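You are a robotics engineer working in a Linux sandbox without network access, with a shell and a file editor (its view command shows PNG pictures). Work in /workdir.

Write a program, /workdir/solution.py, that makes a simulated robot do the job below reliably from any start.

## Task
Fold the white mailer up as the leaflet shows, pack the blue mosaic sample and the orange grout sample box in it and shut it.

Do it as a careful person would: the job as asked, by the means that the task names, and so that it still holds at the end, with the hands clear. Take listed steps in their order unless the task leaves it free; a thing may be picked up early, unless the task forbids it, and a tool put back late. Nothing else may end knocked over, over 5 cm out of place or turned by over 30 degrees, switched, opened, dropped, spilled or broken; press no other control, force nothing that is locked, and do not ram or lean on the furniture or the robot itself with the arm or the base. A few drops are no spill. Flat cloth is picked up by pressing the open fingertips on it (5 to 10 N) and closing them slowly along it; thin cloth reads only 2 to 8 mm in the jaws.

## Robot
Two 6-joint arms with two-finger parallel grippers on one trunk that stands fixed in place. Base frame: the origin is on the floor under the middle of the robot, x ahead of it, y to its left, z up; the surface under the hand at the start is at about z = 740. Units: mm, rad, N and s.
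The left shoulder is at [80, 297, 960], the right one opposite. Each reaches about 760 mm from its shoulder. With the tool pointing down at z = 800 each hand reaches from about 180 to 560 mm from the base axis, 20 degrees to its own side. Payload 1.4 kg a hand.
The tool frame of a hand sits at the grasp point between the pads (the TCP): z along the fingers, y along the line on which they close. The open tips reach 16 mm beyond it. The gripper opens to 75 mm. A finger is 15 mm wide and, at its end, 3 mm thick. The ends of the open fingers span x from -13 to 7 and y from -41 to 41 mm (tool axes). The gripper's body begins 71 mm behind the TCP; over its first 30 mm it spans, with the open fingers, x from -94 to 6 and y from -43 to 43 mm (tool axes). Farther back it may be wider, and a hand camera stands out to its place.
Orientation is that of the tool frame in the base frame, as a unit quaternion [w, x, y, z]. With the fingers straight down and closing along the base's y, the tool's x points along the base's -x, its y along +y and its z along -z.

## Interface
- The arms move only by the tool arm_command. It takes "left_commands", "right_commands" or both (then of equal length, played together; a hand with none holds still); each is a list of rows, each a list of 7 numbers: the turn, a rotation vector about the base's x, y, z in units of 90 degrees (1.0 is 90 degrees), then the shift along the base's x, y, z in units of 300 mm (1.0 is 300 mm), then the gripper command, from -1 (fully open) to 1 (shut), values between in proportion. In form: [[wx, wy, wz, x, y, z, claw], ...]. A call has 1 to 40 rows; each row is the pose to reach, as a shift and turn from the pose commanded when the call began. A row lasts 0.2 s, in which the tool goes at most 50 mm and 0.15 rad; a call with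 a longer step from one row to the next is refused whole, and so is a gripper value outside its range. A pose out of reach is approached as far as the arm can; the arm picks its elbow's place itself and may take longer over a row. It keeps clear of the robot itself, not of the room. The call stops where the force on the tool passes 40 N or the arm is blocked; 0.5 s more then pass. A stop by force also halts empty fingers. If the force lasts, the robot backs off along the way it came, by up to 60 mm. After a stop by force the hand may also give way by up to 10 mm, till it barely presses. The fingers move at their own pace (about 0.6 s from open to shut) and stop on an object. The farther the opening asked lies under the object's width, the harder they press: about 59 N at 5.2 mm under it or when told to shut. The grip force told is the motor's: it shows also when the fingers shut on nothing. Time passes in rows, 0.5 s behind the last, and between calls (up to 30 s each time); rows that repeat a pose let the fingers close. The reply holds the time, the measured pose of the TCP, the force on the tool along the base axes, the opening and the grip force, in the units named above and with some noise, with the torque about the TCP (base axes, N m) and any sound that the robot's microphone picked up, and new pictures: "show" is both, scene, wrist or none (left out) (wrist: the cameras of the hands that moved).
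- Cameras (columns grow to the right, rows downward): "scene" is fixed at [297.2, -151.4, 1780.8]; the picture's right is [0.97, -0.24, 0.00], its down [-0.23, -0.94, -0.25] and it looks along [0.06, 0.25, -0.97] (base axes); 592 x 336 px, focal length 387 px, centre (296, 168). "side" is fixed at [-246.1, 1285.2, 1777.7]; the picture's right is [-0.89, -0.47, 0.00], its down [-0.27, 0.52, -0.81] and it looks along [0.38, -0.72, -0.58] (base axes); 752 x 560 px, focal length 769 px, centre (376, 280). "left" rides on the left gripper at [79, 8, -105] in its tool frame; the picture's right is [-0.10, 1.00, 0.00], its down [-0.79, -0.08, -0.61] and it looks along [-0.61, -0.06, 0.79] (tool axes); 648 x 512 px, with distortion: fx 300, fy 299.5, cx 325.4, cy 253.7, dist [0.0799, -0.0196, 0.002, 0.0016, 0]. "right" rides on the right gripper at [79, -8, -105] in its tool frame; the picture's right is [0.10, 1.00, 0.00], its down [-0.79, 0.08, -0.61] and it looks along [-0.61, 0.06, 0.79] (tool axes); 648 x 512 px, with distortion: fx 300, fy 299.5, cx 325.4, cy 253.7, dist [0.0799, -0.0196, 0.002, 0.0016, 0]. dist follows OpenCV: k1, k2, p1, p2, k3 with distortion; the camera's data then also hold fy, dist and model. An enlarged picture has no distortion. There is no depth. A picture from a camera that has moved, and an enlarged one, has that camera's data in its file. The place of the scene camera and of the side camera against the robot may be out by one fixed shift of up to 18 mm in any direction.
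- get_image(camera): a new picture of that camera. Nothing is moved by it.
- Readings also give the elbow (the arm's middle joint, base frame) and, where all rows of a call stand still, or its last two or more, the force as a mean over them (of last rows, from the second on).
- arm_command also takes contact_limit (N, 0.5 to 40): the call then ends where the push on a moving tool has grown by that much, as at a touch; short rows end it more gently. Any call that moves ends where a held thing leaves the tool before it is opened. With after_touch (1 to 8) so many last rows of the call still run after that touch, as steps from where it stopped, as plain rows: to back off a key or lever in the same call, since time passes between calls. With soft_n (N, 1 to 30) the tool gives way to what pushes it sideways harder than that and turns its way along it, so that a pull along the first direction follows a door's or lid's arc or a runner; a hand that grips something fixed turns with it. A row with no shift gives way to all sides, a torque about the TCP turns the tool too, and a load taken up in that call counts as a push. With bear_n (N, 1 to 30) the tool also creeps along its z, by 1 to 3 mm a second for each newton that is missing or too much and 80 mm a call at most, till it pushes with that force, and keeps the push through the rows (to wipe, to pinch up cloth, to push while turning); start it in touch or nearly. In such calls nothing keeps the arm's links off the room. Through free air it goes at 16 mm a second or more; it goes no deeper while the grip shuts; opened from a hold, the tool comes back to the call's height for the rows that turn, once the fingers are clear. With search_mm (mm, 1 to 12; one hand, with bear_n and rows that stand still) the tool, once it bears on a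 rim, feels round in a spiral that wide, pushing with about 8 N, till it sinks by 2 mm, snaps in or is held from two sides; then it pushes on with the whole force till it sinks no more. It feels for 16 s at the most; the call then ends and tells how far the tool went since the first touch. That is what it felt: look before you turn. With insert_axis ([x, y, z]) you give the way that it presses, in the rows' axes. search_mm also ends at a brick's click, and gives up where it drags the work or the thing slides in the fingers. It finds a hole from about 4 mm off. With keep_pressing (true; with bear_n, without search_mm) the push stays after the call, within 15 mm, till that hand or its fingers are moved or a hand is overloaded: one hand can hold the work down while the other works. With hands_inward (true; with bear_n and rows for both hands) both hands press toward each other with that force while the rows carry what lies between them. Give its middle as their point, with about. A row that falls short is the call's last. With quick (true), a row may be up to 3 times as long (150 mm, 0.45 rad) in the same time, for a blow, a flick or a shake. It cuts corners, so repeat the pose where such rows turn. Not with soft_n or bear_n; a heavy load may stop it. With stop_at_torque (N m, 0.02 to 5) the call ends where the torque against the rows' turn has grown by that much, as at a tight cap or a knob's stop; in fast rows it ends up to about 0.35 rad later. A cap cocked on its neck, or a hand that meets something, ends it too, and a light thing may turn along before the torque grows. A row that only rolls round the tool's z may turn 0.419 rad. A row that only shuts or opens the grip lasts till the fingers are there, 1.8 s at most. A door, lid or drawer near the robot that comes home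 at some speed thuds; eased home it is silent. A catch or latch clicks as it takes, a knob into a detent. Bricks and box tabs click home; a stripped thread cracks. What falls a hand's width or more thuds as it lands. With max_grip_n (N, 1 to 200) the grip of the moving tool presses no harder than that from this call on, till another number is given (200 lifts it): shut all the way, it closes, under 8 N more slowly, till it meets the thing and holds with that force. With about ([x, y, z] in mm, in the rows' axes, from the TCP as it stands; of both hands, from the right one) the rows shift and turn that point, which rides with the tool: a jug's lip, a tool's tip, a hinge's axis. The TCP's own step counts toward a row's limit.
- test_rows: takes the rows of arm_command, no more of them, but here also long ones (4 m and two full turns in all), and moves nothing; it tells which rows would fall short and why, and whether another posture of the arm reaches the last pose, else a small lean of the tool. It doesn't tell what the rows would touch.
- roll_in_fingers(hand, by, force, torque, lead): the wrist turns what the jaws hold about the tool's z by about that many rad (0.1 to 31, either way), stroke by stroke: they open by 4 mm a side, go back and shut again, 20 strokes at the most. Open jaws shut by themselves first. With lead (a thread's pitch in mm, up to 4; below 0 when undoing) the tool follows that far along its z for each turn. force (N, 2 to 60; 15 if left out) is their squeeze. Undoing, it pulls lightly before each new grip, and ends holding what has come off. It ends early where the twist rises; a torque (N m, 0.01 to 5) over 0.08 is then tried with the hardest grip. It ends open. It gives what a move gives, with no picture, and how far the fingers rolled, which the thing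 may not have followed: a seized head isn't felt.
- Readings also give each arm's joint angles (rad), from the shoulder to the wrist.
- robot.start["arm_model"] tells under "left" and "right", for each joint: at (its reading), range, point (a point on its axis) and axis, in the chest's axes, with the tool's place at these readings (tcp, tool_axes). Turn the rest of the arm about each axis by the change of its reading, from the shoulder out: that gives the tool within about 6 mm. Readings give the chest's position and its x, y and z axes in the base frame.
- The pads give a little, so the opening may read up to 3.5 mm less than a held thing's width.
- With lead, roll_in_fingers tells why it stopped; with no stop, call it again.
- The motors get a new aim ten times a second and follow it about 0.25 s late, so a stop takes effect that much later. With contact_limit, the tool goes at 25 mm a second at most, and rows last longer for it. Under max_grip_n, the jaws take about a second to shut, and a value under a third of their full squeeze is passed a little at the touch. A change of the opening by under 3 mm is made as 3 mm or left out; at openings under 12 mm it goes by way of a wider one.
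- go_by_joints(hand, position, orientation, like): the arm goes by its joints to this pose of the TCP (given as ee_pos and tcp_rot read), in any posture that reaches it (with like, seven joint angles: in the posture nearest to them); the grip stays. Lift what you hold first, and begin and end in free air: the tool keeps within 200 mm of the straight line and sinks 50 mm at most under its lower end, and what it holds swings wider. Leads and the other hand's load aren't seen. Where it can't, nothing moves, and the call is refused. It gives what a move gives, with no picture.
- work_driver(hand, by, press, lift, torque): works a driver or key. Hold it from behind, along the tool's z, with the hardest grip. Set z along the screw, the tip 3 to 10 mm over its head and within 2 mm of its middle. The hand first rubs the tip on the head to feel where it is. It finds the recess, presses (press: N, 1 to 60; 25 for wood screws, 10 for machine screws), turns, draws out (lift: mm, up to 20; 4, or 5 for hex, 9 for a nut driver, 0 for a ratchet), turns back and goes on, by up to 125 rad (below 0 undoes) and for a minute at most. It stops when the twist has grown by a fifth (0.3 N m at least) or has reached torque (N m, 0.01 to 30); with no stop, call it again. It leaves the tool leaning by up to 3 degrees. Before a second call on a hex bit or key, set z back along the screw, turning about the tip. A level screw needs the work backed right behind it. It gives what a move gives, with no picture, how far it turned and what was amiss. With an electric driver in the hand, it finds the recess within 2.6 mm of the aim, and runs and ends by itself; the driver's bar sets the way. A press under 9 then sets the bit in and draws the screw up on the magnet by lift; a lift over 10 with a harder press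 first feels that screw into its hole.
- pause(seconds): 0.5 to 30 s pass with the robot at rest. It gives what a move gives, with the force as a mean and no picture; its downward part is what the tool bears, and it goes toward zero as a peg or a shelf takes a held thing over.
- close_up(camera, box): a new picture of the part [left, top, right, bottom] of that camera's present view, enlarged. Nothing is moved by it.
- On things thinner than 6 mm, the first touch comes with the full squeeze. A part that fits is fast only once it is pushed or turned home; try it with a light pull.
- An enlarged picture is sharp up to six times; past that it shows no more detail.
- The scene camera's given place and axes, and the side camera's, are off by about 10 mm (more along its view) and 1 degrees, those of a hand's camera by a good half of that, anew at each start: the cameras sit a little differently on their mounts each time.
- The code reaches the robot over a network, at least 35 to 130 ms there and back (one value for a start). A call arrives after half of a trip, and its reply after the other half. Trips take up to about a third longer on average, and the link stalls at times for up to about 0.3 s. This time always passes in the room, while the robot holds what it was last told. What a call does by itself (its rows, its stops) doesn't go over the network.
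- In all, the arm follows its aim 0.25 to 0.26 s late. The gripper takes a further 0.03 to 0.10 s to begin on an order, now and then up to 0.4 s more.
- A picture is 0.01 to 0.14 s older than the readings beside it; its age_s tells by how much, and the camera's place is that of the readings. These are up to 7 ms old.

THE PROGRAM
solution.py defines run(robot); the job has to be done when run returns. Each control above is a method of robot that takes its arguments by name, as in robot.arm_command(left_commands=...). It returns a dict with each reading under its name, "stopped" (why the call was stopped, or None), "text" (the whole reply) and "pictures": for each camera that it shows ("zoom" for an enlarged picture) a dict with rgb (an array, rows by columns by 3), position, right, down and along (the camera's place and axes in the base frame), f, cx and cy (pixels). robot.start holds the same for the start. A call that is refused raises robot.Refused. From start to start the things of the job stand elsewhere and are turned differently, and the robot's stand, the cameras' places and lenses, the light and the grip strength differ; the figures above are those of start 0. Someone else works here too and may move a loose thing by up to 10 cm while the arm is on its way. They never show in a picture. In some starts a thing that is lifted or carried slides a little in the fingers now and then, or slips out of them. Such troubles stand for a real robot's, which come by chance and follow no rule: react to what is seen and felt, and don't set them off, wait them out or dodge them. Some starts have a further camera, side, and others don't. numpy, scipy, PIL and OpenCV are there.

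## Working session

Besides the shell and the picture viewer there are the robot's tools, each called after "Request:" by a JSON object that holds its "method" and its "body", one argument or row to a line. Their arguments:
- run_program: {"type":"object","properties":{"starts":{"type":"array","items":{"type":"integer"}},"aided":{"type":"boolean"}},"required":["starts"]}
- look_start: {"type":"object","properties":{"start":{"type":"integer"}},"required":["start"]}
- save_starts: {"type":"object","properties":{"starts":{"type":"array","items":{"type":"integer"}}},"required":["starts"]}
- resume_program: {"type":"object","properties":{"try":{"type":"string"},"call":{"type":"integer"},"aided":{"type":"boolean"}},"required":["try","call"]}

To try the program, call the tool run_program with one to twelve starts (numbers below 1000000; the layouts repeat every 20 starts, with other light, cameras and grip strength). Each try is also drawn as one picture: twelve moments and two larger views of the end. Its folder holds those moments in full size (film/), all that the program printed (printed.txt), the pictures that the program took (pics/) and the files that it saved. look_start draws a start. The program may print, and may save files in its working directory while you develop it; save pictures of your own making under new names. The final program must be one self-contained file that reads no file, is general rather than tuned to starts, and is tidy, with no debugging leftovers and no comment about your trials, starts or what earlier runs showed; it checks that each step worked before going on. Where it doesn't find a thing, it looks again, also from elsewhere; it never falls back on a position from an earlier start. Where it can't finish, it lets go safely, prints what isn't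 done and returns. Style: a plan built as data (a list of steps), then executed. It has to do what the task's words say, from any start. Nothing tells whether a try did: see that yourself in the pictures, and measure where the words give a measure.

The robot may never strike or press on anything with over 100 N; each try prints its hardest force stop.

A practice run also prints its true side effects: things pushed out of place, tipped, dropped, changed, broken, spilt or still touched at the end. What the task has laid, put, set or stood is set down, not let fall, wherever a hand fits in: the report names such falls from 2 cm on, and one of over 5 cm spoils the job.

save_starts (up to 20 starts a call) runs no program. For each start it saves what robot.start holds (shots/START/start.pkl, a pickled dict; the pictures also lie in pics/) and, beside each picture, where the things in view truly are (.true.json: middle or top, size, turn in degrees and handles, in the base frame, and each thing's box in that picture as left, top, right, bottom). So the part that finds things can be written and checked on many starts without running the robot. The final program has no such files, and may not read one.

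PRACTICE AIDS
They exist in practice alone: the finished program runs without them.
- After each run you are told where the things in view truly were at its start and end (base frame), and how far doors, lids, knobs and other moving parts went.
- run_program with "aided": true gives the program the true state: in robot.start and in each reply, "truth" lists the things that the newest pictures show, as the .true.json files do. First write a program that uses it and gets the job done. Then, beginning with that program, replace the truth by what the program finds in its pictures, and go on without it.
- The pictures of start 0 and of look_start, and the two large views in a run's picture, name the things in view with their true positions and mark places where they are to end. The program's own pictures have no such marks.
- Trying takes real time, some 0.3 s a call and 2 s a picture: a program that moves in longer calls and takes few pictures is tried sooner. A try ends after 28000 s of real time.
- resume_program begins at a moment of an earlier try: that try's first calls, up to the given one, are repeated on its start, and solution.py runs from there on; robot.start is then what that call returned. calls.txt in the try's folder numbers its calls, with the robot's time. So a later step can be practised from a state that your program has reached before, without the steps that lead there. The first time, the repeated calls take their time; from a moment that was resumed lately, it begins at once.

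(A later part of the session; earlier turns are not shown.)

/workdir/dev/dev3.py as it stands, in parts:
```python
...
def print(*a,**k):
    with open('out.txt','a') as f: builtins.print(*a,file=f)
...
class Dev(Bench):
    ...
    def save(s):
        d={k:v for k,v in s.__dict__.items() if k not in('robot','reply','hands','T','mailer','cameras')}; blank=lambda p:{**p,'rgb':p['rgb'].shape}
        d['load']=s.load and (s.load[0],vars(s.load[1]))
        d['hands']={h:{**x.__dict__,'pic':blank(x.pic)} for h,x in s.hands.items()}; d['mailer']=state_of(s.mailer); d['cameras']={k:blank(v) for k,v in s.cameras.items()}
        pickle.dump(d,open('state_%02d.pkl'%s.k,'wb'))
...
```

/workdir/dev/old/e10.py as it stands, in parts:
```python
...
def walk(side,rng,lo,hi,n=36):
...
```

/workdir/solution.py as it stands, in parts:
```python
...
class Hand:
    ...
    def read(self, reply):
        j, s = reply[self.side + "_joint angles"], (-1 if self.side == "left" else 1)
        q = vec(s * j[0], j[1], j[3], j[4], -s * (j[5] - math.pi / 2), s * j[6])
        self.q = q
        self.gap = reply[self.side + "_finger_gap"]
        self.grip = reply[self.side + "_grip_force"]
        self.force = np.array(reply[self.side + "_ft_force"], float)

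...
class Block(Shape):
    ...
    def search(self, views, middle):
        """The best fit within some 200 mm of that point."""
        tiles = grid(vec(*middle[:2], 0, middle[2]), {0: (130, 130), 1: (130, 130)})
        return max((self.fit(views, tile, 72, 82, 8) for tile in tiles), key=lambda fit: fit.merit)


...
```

```bash
cd /workdir; sed -n 1,70p dev/box.py
```

```text
# ---------------------------------------------------------------- the mailer as hinged panels

def mailer_panels():
    """name: (parent, a point of its crease, the way from the crease to its far edge, outline on the flat blank)."""
    def band(a, b, half):
        return [(a, -half), (b, -half), (b, half), (a, half)]

    panels = {"floor": (None, (0, 0), (1, 0), band(-64, 64, 103)),
              "front": ("floor", (-64, 0), (-1, 0), band(-126.7, -64, 100)),
              "back": ("floor", (64, 0), (1, 0), band(64, 127, 100)),
              "lid": ("back", (127, 0), (1, 0), band(127, 251, 92)),
              "flap": ("lid", (251, 0), (1, 0), [(251, -87.5), (296, -87.5), (309.5, -73), (309.5, 73), (296, 87.5), (251, 87.5)])}
    ear = [(67.3, 100), (125, 100), (122.5, 135), (110.2, 159.5), (67.3, 159.5)]
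    wing = [(129.5, 92), (245, 92), (227.5, 146), (183, 146), (165.8, 136.3), (147.5, 122.6), (135.2, 109.5)]
    for side, s in (("left", 1), ("right", -1)):
        for name, parent, crease, outline in (
                ("front ear", "front", 100, [(-x, y) for x, y in ear]), ("back ear", "back", 100, ear), ("wing", "lid", 92, wing),
                ("outer", "floor", 103, [(-65.5, 103), (65.5, 103), (65.5, 166), (-65.5, 166)]),
                ("top", side + " outer", 166, [(-62, 166), (62, 166), (62, 173), (-62, 173)]),
                ("inner", side + " top", 173, [(-61.5, 173), (61.5, 173), (58.2, 233.6), (-58.2, 233.6)])):
            panels[side + " " + name] = (parent, (0, s * crease), (0, s), [(x, s * y) for x, y in outline])
    return panels


PANELS = mailer_panels()
CARD = 3.0
UP, DOWN = vec(0, 0, 1), vec(0, 0, -1)


def folded(angles):
    """Each panel's turn and shift from the flat blank, in the mailer's frame."""
    frames = {"floor": (np.eye(3), np.zeros(3))}
    for name, (parent, point, way, _) in PANELS.items():
        if parent:
            R0, t0 = frames[parent]
            R, p = rot(cross(vec(*way, 0), UP) * math.radians(angles.get(name, 0))), vec(*point, 1.5)
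            frames[name] = R0 @ R, t0 + R0 @ (p - R @ p)
    return frames


def half_planes(outline):
    P = np.array(outline, float)
    N = (np.roll(P, -1, 0) - P)[:, ::-1] * [1, -1]
    N *= np.sign(((P - P.mean(0)) * N).sum(1))[:, None] / np.linalg.norm(N, axis=1)[:, None]
    return N, (N * P).sum(1)


BORDERS = {name: half_planes(panel[3]) for name, panel in PANELS.items()}


def panel_distance(name, frame_, points):
    Q = (points - frame_[1]) @ frame_[0]
    N, d = BORDERS[name]
    beside, above = (Q[:, :2] @ N.T - d).max(1), np.abs(Q[:, 2] - 1.5) - 1.5
    return np.hypot(np.maximum(beside, 0), np.maximum(above, 0)) + np.minimum(np.maximum(beside, above), 0)


# ---------------------------------------------------------------- the robot as balls

def beads(a, b, radius, count):
    return np.column_stack([np.linspace(a, b, count), np.full(count, radius)])


def finger_balls():
    balls = []
    for depth in (1.5, 4, 7, 10, 14, 18, 23, 28, 34, 41, 49, 58, 68):
        r = np.interp(depth, (0, 16, 36, 56, 66), (3, 6, 12, 22, 27)) / 2
        back = np.interp(depth, (0, 16, 36, 51, 66), (-6, -20, -41, -58, -96))
```

```bash
cd /workdir; cmp solution.py runs/090_start100/solution.py && echo same; python3 - <<'E'
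import ast,collections,re,tokenize,io
src=open('solution.py').read(); T=ast.parse(src)
loads=collections.Counter()
for n in ast.walk(T):
    if isinstance(n,ast.Name) and isinstance(n.ctx,ast.Load): loads[n.id]+=1
    if isinstance(n,ast.Attribute) and isinstance(n.ctx,ast.Load): loads[n.attr]+=1
for n in ast.walk(T):
    if isinstance(n,(ast.FunctionDef,ast.ClassDef)) and not loads[n.name] and not n.name.startswith('__'): print('unused def',n.name,n.lineno)
    if isinstance(n,ast.Attribute) and isinstance(n.ctx,ast.Store) and not loads[n.attr]: print('unused attr',n.attr,n.lineno)
    if isinstance(n,(ast.Import,ast.ImportFrom)):
        for a in n.names:
            if not loads[(a.asname or a.name).split('.')[0]]: print('unused import',a.name)
for n in T.body:
    if isinstance(n,ast.Assign):
        for x in ast.walk(n):
            if isinstance(x,ast.Name) and isinstance(x.ctx,ast.Store) and not loads[x.id]: print('unused global',x.id,n.lineno)
for f in ast.walk(T):
    if isinstance(f,ast.FunctionDef):
        L={x.id for x in ast.walk(f) if isinstance(x,ast.Name) and isinstance(x.ctx,ast.Load)}
        S={x.id for x in ast.walk(f) if isinstance(x,ast.Name) and isinstance(x.ctx,ast.Store)}|{a.arg for a in f.args.args+f.args.kwonlyargs}
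        u=S-L-{'_','self'}
        if u: print('unused local',f.name,f.lineno,u)
for t in tokenize.generate_tokens(io.StringIO(src).readline):
    if t.type==tokenize.COMMENT and '-----' not in t.string: print(t.start[0],t.string[:170])
print([l for l in src.split('\n') if re.search(r'\b(trial|earlier run|start \d|runs?/|debug|TODO|pickle|sleep)\b',l)])
print(max(len(l) for l in src.split('\n')), [ (i+1) for i,l in enumerate(src.split('\n')) if 'print(' in l])
E
```

```text
same
unused def rays 150
unused def run 2297
1904 # (lean, ahead) of the grasps on a sample; only the first leaves the hand room under the lid.
2209 # hold: the hand that steadies the mailer during the step, and how it takes hold again should it have lost it.
2214 # Places are (x, y, heading) of the mailer's floor, chosen so that the hands reach what comes next.
[]
156 [2293, 2306]
```

```bash
cd /workdir; sed -n '/^def fold_ear/,/^def stand_back_wall/p' solution.py; sed -n '/^def raise_wall/,/^def bend_back_wall/p' solution.py; ls runs/090_start108/pics | sort -n | grep png | awk -F_ '$1>340 && $1<470' | tr '\n' ' '; ls runs/090_start108/film
```

```text
def fold_ear(bench, side, wall):
    """Pushes an ear in by its foot, so far that it springs back only to square."""
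    mailer, name = bench.feel(), "%s %s ear" % (side, wall)
    first, leans = mailer.angles[name], EAR_LEANS[name]

    def stop(angle, *change):
        stage = mailer.but({name: angle})
        R = mailer.axes(*[np.interp(angle, list(leans), lean) + c for lean, c in zip(zip(*leans.values()), change)])
        height = np.interp(angle, (0, 95, 150), (17, 27, 14))
        return tip_on(stage, name, SIGN[wall] * (64 + height), 42, R), R, 0, folding(stage, name, 42), stage

    def entry(*change):
        (tip, R), crease = stop(first, *change)[:2], Crease(mailer, name)
        tip = tip - 11 * crease.ray(first + 90)
        return tip + 50 * unit(0.9 * crease.ray(first - 16) * (wall == "back") + 0.2 * UP - R[:, 2]), tip, R

    angles = [first + 10] + [a for a in (35, 60, 85, 105, 122, 138, 150, 155) if a > first + 15]
    change = bench.choose(side, product((0, 7, -7), (0, 7, -7), (0, 12, -12)), lambda *change: [
        (tip, R, 0, stage) for tip, R, _, _, stage in (stop(a, *change) for a in angles[::-1])]
        + [(tip, entry(*change)[2], 0, mailer) for tip in entry(*change)[:2]], (name,), 14)
    above, behind, R = entry(*change)
    bench.fly(side, above, R, 0)
    bench.go(side, (behind,), step=20, rest=0)
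    bench.track(side, [stop(a, *change)[:4] for a in angles], 2, step=12)
    bench.wait(5)
    bench.go(side, *[(*stop(a, *change)[:3], NO_PUSH) for a in (135, 115, 95)], step=12, rest=0)
    bench.let_go(side, 0, -75 * stop(95, *change)[1][:, 2])
    leaning = {"back": 82} if name == "left back ear" else {}
    bench.look({name: 91, **leaning}, rivals=[{name: first, **leaning}])
    if bench.mailer.angles[name] < 72:
        raise Trouble("the %s does not stay in" % name)


def stand_back_wall(bench, side):
def raise_wall(bench, side, wall, top, place):
    """Takes the raised ear by its edges and turns the wall up with it; on the way the blank slides to place."""
    pinch_ear(bench, side, wall)
    hand, along, slant, start = bench.hands[side], 127 * SIGN[side], -3.0, bench.mailer
    now, far = max(0, start.angles[wall]), max(0, place[0] - start.place[0]) * (wall == "back")
    carry = 22 + far / 7
    share = [(slant, 0), (12, 0), (22, 0.3 if far > 40 else 0), (carry + 1, 1), (top, 1)]
    course = [(a, np.interp(a, *zip(*share))) for a in np.arange(slant, 22, 4)]
    course += [(np.interp(t, [s for _, s in share[2:4]], [22, carry + 1]), t) for t in np.linspace(share[2][1], 1, 8)]
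    course += [(a, 1) for a in np.linspace(carry + 1, top, 8)[1:]]
    course = [(now + slant, 0)] + [(a, t) for a, t in course if a > now + slant + 1]

    def stage(roll, t):
        mailer = start.but({wall: roll - slant}, place=start.place + t * (place - start.place))
        return Crease(mailer, wall), mailer

    def poses(lean, flip):
        for roll, t in course[::-4] + course[:1]:
            crease, mailer = stage(roll, t)
            yield crease.at(along, 33, roll - slant, 3), crease.axes(roll, lean, flip), 56, mailer

    lean, flip = bench.choose(side, product((0, 10, -10, 20, -20), FLIPS), poses,
                              (wall, "%s %s ear" % (side, wall), side + " outer", side + " wing"))
    crease = Crease(start, wall)
    bench.approach(side, crease.at(along, 32, now, 55), crease.axes(now + slant, lean, flip), 70)
    start, crease = bench.mailer, Crease(bench.mailer, wall)
    bench.go(side, (crease.at(along, 32, now, 9), crease.axes(now + slant, lean, flip)))
    bench.settle(side)
    if not bench.touch(side, -crease.ray(now + 90), 27, 4):
        raise Trouble("the blank was not felt")
    height = (hand.pose()[0] - crease.origin) @ crease.ray(now + 90)
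    bench.go(side, (crease.at(along, 32.5, now, height), crease.axes(now + slant, lean, flip), 0, 3 * DOWN), rest=3, max_grip_n=50)
    if not 51 < hand.gap < 58.5:
        raise Trouble("the ear is not between the fingers")
    radius, height = ((hand.pose()[0] - crease.origin) @ crease.ray(now + a) for a in (0, 90))
    stops = []
    for roll, t in course[1:]:
        crease, _ = stage(roll, t)
        lift = np.interp(roll - slant, (now, now + 10, top - 8, top), (0, 8, 8, 0)) * (now < top - 18)
        stops.append((crease.at(along, radius, roll - slant, height) + lift * UP, crease.axes(roll, lean, flip), None,
                      wrench((-30 * crease.ray(roll), (1 + 4 * max(0, roll - carry) / 40) * DOWN))))
    bench.go(side, *stops, step=8, turn=3)
    bench.settle(side, within=2)
    bench.mailer = stage(top, 1)[1]
    bench.look({wall: top + 2}, 12)
    if bench.mailer.angles[wall] < 0.8 * top:
        raise Trouble("the %s wall did not come up" % wall)


def stand_off(bench, side):
    """The hand lets go of what it may hold and backs off a little."""
    hand = bench.hands[side]
    if not hand.is_free():
        bench.let_go(side, min(hand.gap + 20, WIDE), 50 * unit(0.25 * UP - hand.pose()[1][:, 2]))
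    bench.forget(side)


def pin_floor(bench, side):
    """Holds the floor down with the fingertips."""
    mailer = bench.mailer
    spot = mailer.at(-25, 10, CARD)
    option = bench.choose(side, product((-25, -15, -35), (15, 30), (180, 225)), lambda *option: [
        (spot, mailer.axes(*option), 0, mailer.but({"back": a})) for a in (mailer.angles["back"], 108)], ("floor",))
    bench.fly(side, spot + 40 * UP, mailer.axes(*option), 0)
    bench.go(side, (spot + 5 * UP,), (spot, None, None, 15 * DOWN), step=20)


WING_GRIPS = [(-106, 103, -69), (-106, 96, -74), (-100, 112, -79), (-100, 103, -74), (-108, 110, -72), (-100, 100, -72)]


def bend_back_wall(bench, side):
356_zoom.png 357_zoom.png 358_right.png 375_zoom.png 376_zoom.png 377_right.png 380_zoom.png 381_zoom.png 398_zoom.png 399_zoom.png 400_right.png 403_zoom.png 404_zoom.png 421_zoom.png 422_zoom.png 423_right.png 426_zoom.png 427_zoom.png 444_zoom.png 445_zoom.png 446_right.png 452_zoom.png 453_zoom.png 00_0s.png
01_39s.png
02_79s.png
03_127s.png
04_186s.png
05_266s.png
06_329s.png
07_455s.png
08_630s.png
09_779s.png
10_921s.png
11_1025s.png
```

```bash
cd /workdir; python3 - <<'E'
from PIL import Image, ImageDraw
fs=['108:375_zoom','108:377_right','108:400_right','108:423_right','108:446_right','108:444_zoom']
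M=Image.new('RGB',(560*3,442*2))
for i,f in enumerate(fs):
    s,n=f.split(':'); im=Image.open('runs/090_start%s/pics/%s.png'%(s,n)).convert('RGB'); im=im.resize((560,int(560*im.size[1]/im.size[0])),Image.LANCZOS); ImageDraw.Draw(im).text((4,4),f,fill=(255,255,0)); M.paste(im,(560*(i%3),442*(i//3)))
M.save('/tmp/ear108.png')
E
sed -n 145,158p solution.py; grep -n 'rays' dev/*.py | grep -v '^dev/solution' | head; grep -n -A8 '^EAR_LEANS' solution.py
```

```text
        d = 1 + k1 * r2 + k2 * r2 ** 2 + k3 * r2 ** 3
        x, y = x * d + 2 * p1 * x * y + p2 * (r2 + 2 * x * x), y * d + p1 * (r2 + 2 * y * y) + 2 * p2 * x * y
    return np.stack([pic["cx"] + pic["f"] * x, pic["cy"] + pic.get("fy", pic["f"]) * y], -1)


def rays(pic, uv):
    K = np.array([[pic["f"], 0, pic["cx"]], [0, pic.get("fy", pic["f"]), pic["cy"]], [0, 0, 1.0]])
    xy = cv2.undistortPoints(np.asarray(uv, float).reshape(-1, 1, 2), K, np.array(pic.get("dist", [0] * 5), float))
    return np.column_stack([xy.reshape(-1, 2), np.ones(len(xy))])


def sample(image, uv, order=1):
    return map_coordinates(image, [uv[..., 1] - 0.5, uv[..., 0] - 0.5], order=order, mode="nearest")

dev/see.py:215:        """For rays from the eye through the points: where (1 at the point) each first meets a panel other than its own."""
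dev/vis.py:21:def rays(pic, uv):
1649:EAR_LEANS = {"left back ear": {0: (-10, 32, 247), 105: (-15, 30, 247), 150: (-42, 30, 247)},
1650-             "left front ear": {0: (12, 30, 265)},
1651-             "right back ear": {0: (5, -58, 190), 105: (-45, -45, 135), 145: (-45, -30, 112)},
1652-             "right front ear": {0: (-25, -45, 270), 105: (0, -45, 247), 145: (0, -32, 228)}}
1653-
1654-
1655-def fold_ear(bench, side, wall):
1656-    """Pushes an ear in by its foot, so far that it springs back only to square."""
1657-    mailer, name = bench.feel(), "%s %s ear" % (side, wall)
```

View /tmp/ear108.png

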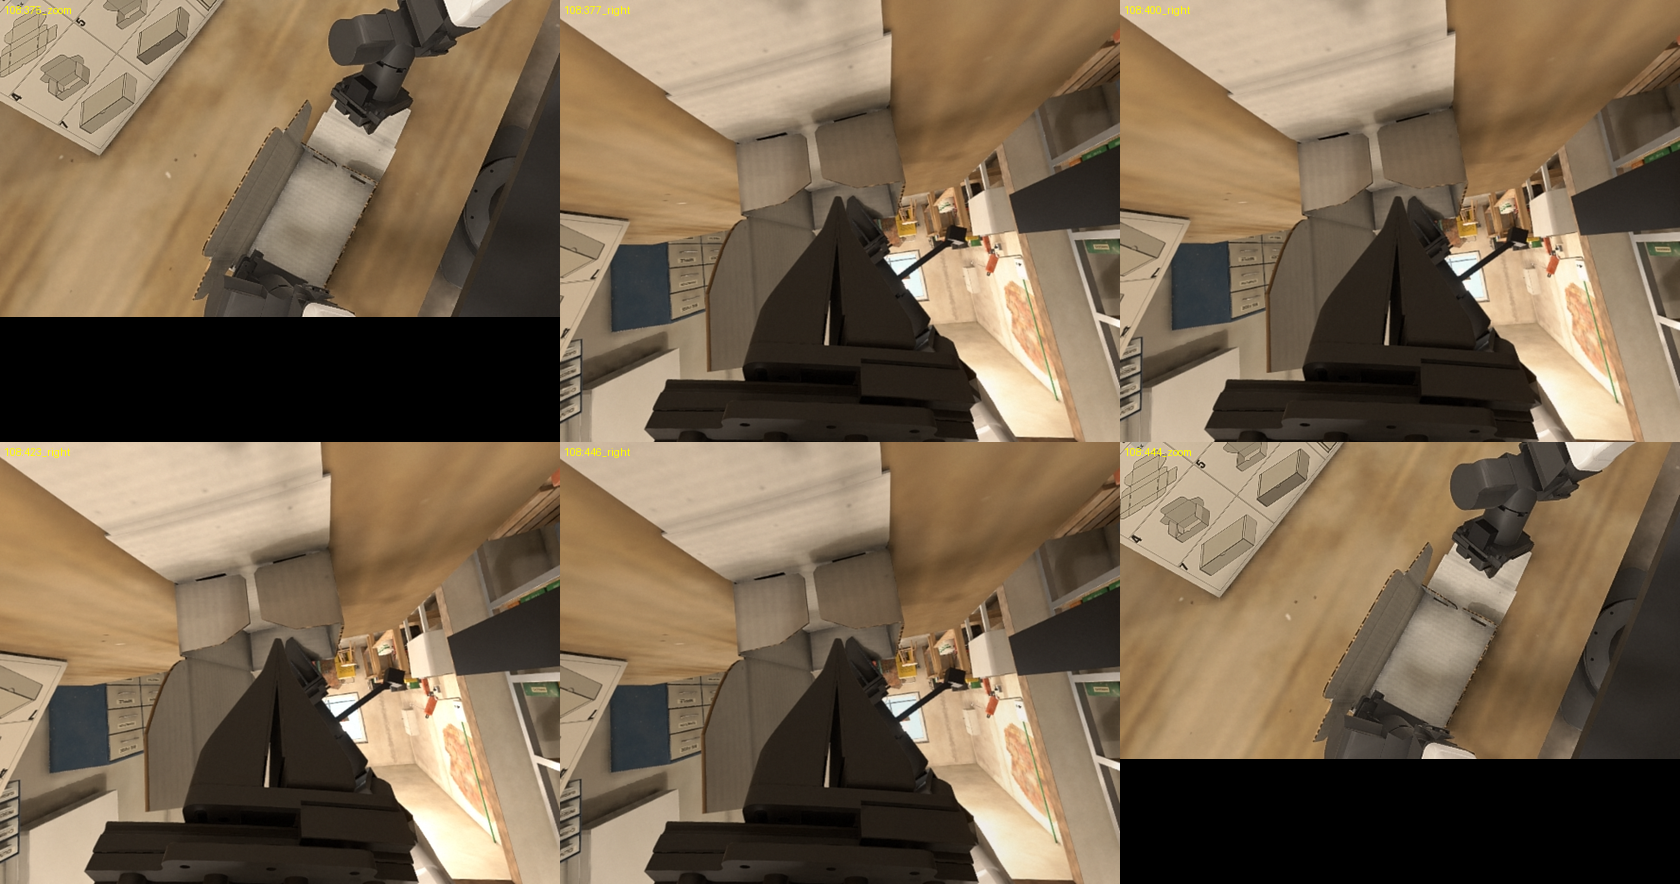

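```bash
cd /workdir; sed -n '1,125p' dev/eyes.py; grep -l 'does not stay in' runs/08[2-9]_*/out.txt; grep -h -B3 -A3 'does not stay in' runs/08[2-9]_*/out.txt | cut -c1-200 | head -50
```

```text
# ---------------------------------------------------------------- looking

class Bench(Mover):
    """Keeps what is known of the things up to date from the pictures."""

    def __init__(self, robot):
        super().__init__(robot)
        self.cameras = {name: pic for name, pic in robot.start["pictures"].items() if name not in SHOULDER}
        self.corrections, self.attempt, self.locked = {}, 0, {"floor"}

    def covers(self, own=None):
        return np.vstack([cover(s, h.q + h.drift(h.q, h.error), h.gap, 2 if s == own else 7) for s, h in self.hands.items()])

    def view(self, name, pic):
        """A picture just taken by that camera, as a view."""
        if name in SHOULDER:
            return View(pic, *self.hands[name].camera(), self.covers(name), 1.2)
        shift, turn = self.corrections.get(name, (0, np.eye(3)))
        return View(pic, pic["position"] + shift, turn @ axes_of(pic), self.covers(), 2 if name in self.corrections else 4, dark_parts(pic))

    def wrist_view(self, side):
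        return self.view(side, self.call("get_image", camera=side)["pictures"][side])

    def fixed_view(self, name, point, span):
        """An enlarged view that takes in so many mm round the point."""
        whole = self.view(name, self.cameras[name])
        half = whole.size / 2 * min(1, whole.pic["f"] * span / np.linalg.norm(point - whole.eye) / whole.size.min())
        middle = np.clip(whole.pixels(point), half, whole.size - half)
        box = [int(v) for v in (*(middle - half), *(middle + half))]
        return self.view(name, self.call("close_up", camera=name, box=box)["pictures"]["zoom"])

    def vantage(self, side, target, rate, far=265):
        """Takes a free hand to where its camera has the view of the target that rate(view) likes best."""
        hand, other, options = self.hands[side], self.balls(OTHER[side]), []
        offset, lens = hand.lens(hand.error)
        for around, slant, roll, share in self.dice.uniform((0, 0, 0, 0.85), (360, 45, 360, 1.15), (600, 4)):
            way = rz(around) @ ry(slant) @ UP
            eye, R = target + way * far * share, frame(-way, (cosd(roll), sind(roll), 0)) @ ry(14.5)
            tip = eye - R @ offset
            if len(options) < 25 and R[2, 2] < -0.6 and self.margin(side, tip, R, hand.gap, self.mailer, (), other)[0] > 22:
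                q = hand.posture(tip, R)
                balls = np.vstack([cover(side, q + hand.drift(q, hand.error), hand.gap, 2), other])
                options.append((rate(View(hand.pic, eye, R @ lens, balls, 1.2)), tip, R))
        if not options:
            raise Trouble("the %s hand finds no place to look from" % side)
        self.fly(side, *max(options, key=lambda option: option[0])[1:], hand.gap)
        return self.wrist_view(side)

    def inspect(self, side, fit, limits):
        """A view from where the doubts that are too great shrink most."""
        def rate(view):
            _, _, _, J = BLANK.leverage(view, fit.state)
            information = fit.information + BLANK.information(view, J, np.full(len(J), 0.3))[0]
            return -(np.diag(np.linalg.inv(information)) / limits ** 2).sum()

        return self.vantage(side, mailer_of(fit.state).at(15, 0, 60), rate)

    def look(self, expect=(), moved=4.0, visits=(0, 2), rivals=(), trust=6):
        """Finds the mailer anew; expect holds the likely angles of the creases that were just worked.

        Rivals are other sets of angles; one of them is believed if it explains so many (trust) more rim points.
        A free hand goes to look from nearby while the pictures leave a doubt; visits are the least and the most times for that."""
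        known = self.feel() if self.held else self.mailer
        doubted = [name for name in expect if not name.endswith("top")]
        limits = vec(2.5, 2.5, 1, *[4.5 if name in doubted else math.inf for name in NAMES[1:]])
        free = sorted((side for side, hand in self.hands.items() if hand.is_free()), key=self.is_parked)
        views = [self.fixed_view(name, self.mailer.at(40, 0, 70), 480) for name in self.corrections]
        views += [self.wrist_view(side) for side in free + ([self.load[0]] if self.load else []) if not self.is_parked(side)]
        for visit in range(visits[1] + 1):
            fits = [BLANK.explain(views, state_of(known.but(angles)), moved, doubted, self.locked) for angles in (expect, *rivals)]
            fit = max(fits, key=lambda fit: fit.merit + trust * (fit is fits[0]))
            if not free or visit == visits[1] or (visit >= visits[0] and fit.seen(least=40) and (fit.doubt < limits).all()):
                break
            views.append(self.inspect(free[0], fit, limits))
        self.looked(views, state_of(known.but(expect)), moved, expect, fit)  #dev
        self.mailer = mailer_of(fit.state) if fit.seen(least=25) else known.but(expect)
        if self.held:
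            (tip, R), level = self.hands[self.held[0]].pose(), self.holding(known)[:2]
            lifted = tip[2] > level[0][2] + 5 or np.linalg.norm(rotvec(R @ level[1].T)) > 0.1
            self.carry(*self.held[:2], level if lifted else None)
        elif free and visits[1] and not fit.seen(least=25):
            raise Trouble("the mailer is not seen")

    def approach(self, side, tip, R, jaws, **options):
        """Flies to a pose by the mailer and makes sure that it still lies where it was."""
        self.fly(side, tip, R, jaws, **options)
        if not self.held:
            before = self.mailer.place
            self.look(visits=(0, 0))
            if np.linalg.norm((self.mailer.place - before) * (1, 1, 2)) > 12:
                raise Trouble("the mailer has been moved")

    def seek_sample(self, side, name, middle):
        """Seeks a sample round that point, and then farther off."""
        kind = SAMPLES[name]
        kind.screen = self.mailer
        for shift in (0, 0, -150, 150):
            target = middle + vec(0, shift, 0)
            views = [self.vantage(side, target, lambda view: -np.linalg.norm((view.eye - target)[:2]), 340)]
            fit = kind.search(views + [self.fixed_view(camera, target, 450) for camera in self.corrections], target)
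            self.spotted(name, views, target, fit)  #dev
            if fit.seen(least=45, share=0.6):
                self.samples[name] = fit.state
                return
        raise Trouble("the %s is not seen" % name)

    def spot_sample(self, side, name, prior, rise=1.5):
        """Where the hand's camera shows a sample that should be near the prior, and within rise mm of its height; or None."""
        kind, view = SAMPLES[name], self.wrist_view(side)
        kind.screen = self.mailer
        fit = kind.fit([view], prior, 15, 8, rise)
        self.spotted(name, [view], prior, fit)  #dev
        return fit.state if fit.seen(least=18, share=0.5) else None


# ---------------------------------------------------------------- getting to know the scene

def blank_in(view, near, moved):
    """Where the flat blank seems to lie in this view; or None."""
    fit = BLANK.fit([view], state_of(Mailer(near)), moved)
    return fit.state[:3] if fit.seen(least=60, share=0.5) else None


runs/083_start45/out.txt
runs/083_start51/out.txt
runs/088_start72/out.txt
   choose right 9 ('flap', (0, 7, 0))
341    T ear (array([-0.5,  0.1,  0.2]), 0) RFE=155.7
348 t=478 look 3 296/393 [393.2 251.9  -1.4] err [ 0.7 -0.3 -0. ] dbt 1.0 RFE=6(91)~1
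fold the right front ear in: the right front ear does not stay in
352 t=486 look 2 374/445 [393.5 253.5  -1.6] err [ 1.1  1.3 -0.3] dbt 1.3 RFE=91(91)
   choose right 11 ('front', (0, 0, 0))
360    T ear (array([-1.1, -1.3,  0.3]), 0) RFE=153.7
--
   choose right 9 ('front', (0, 0, 0))
352    T ear (array([0.4, 1.3, 0.1]), 0) RFE=151.9
359 t=514 look 3 251/319 [394.5 255.   -1.6] err [ 0.7 -0.3 -0.1] dbt 1.0 RFE=4(89)~1
fold the right front ear in: the right front ear does not stay in
363 t=521 look 2 196/248 [395.7 254.3  -1.5] err [ 2. -1.  0.] dbt 1.6 RFE=4(89)
   choose right 11 ('right wing', (0, 0, 0))
375    T ear (array([-2.,  1., -0.]), 0) RFE=151.5
--
   choose left 16 ('left front ear', (0, -7, 0))
236    T ear (array([ 1.8, -4.1, -0.6]), 0) B=46.3 LBE=-4.5 LFE=14.5
243 t=340 look 3 347/423 [405.7 222.4  -1.8] err [ 1.   0.9 -0.1] dbt 0.9 B=47(?)~1 LBE=-6(-4)~1 RBE=-7(-4)
fold the left back ear in: the left back ear does not stay in
247 t=346 look 2 347/403 [405.2 221.4  -1.8] err [ 0.4 -0.1 -0.1] dbt 1.5 
fold the left back ear in: the left hand has no room to work (table)
250 t=348 look 2 347/399 [405.1 221.3  -1.8] err [ 0.4 -0.2 -0.1] dbt 1.5 
```

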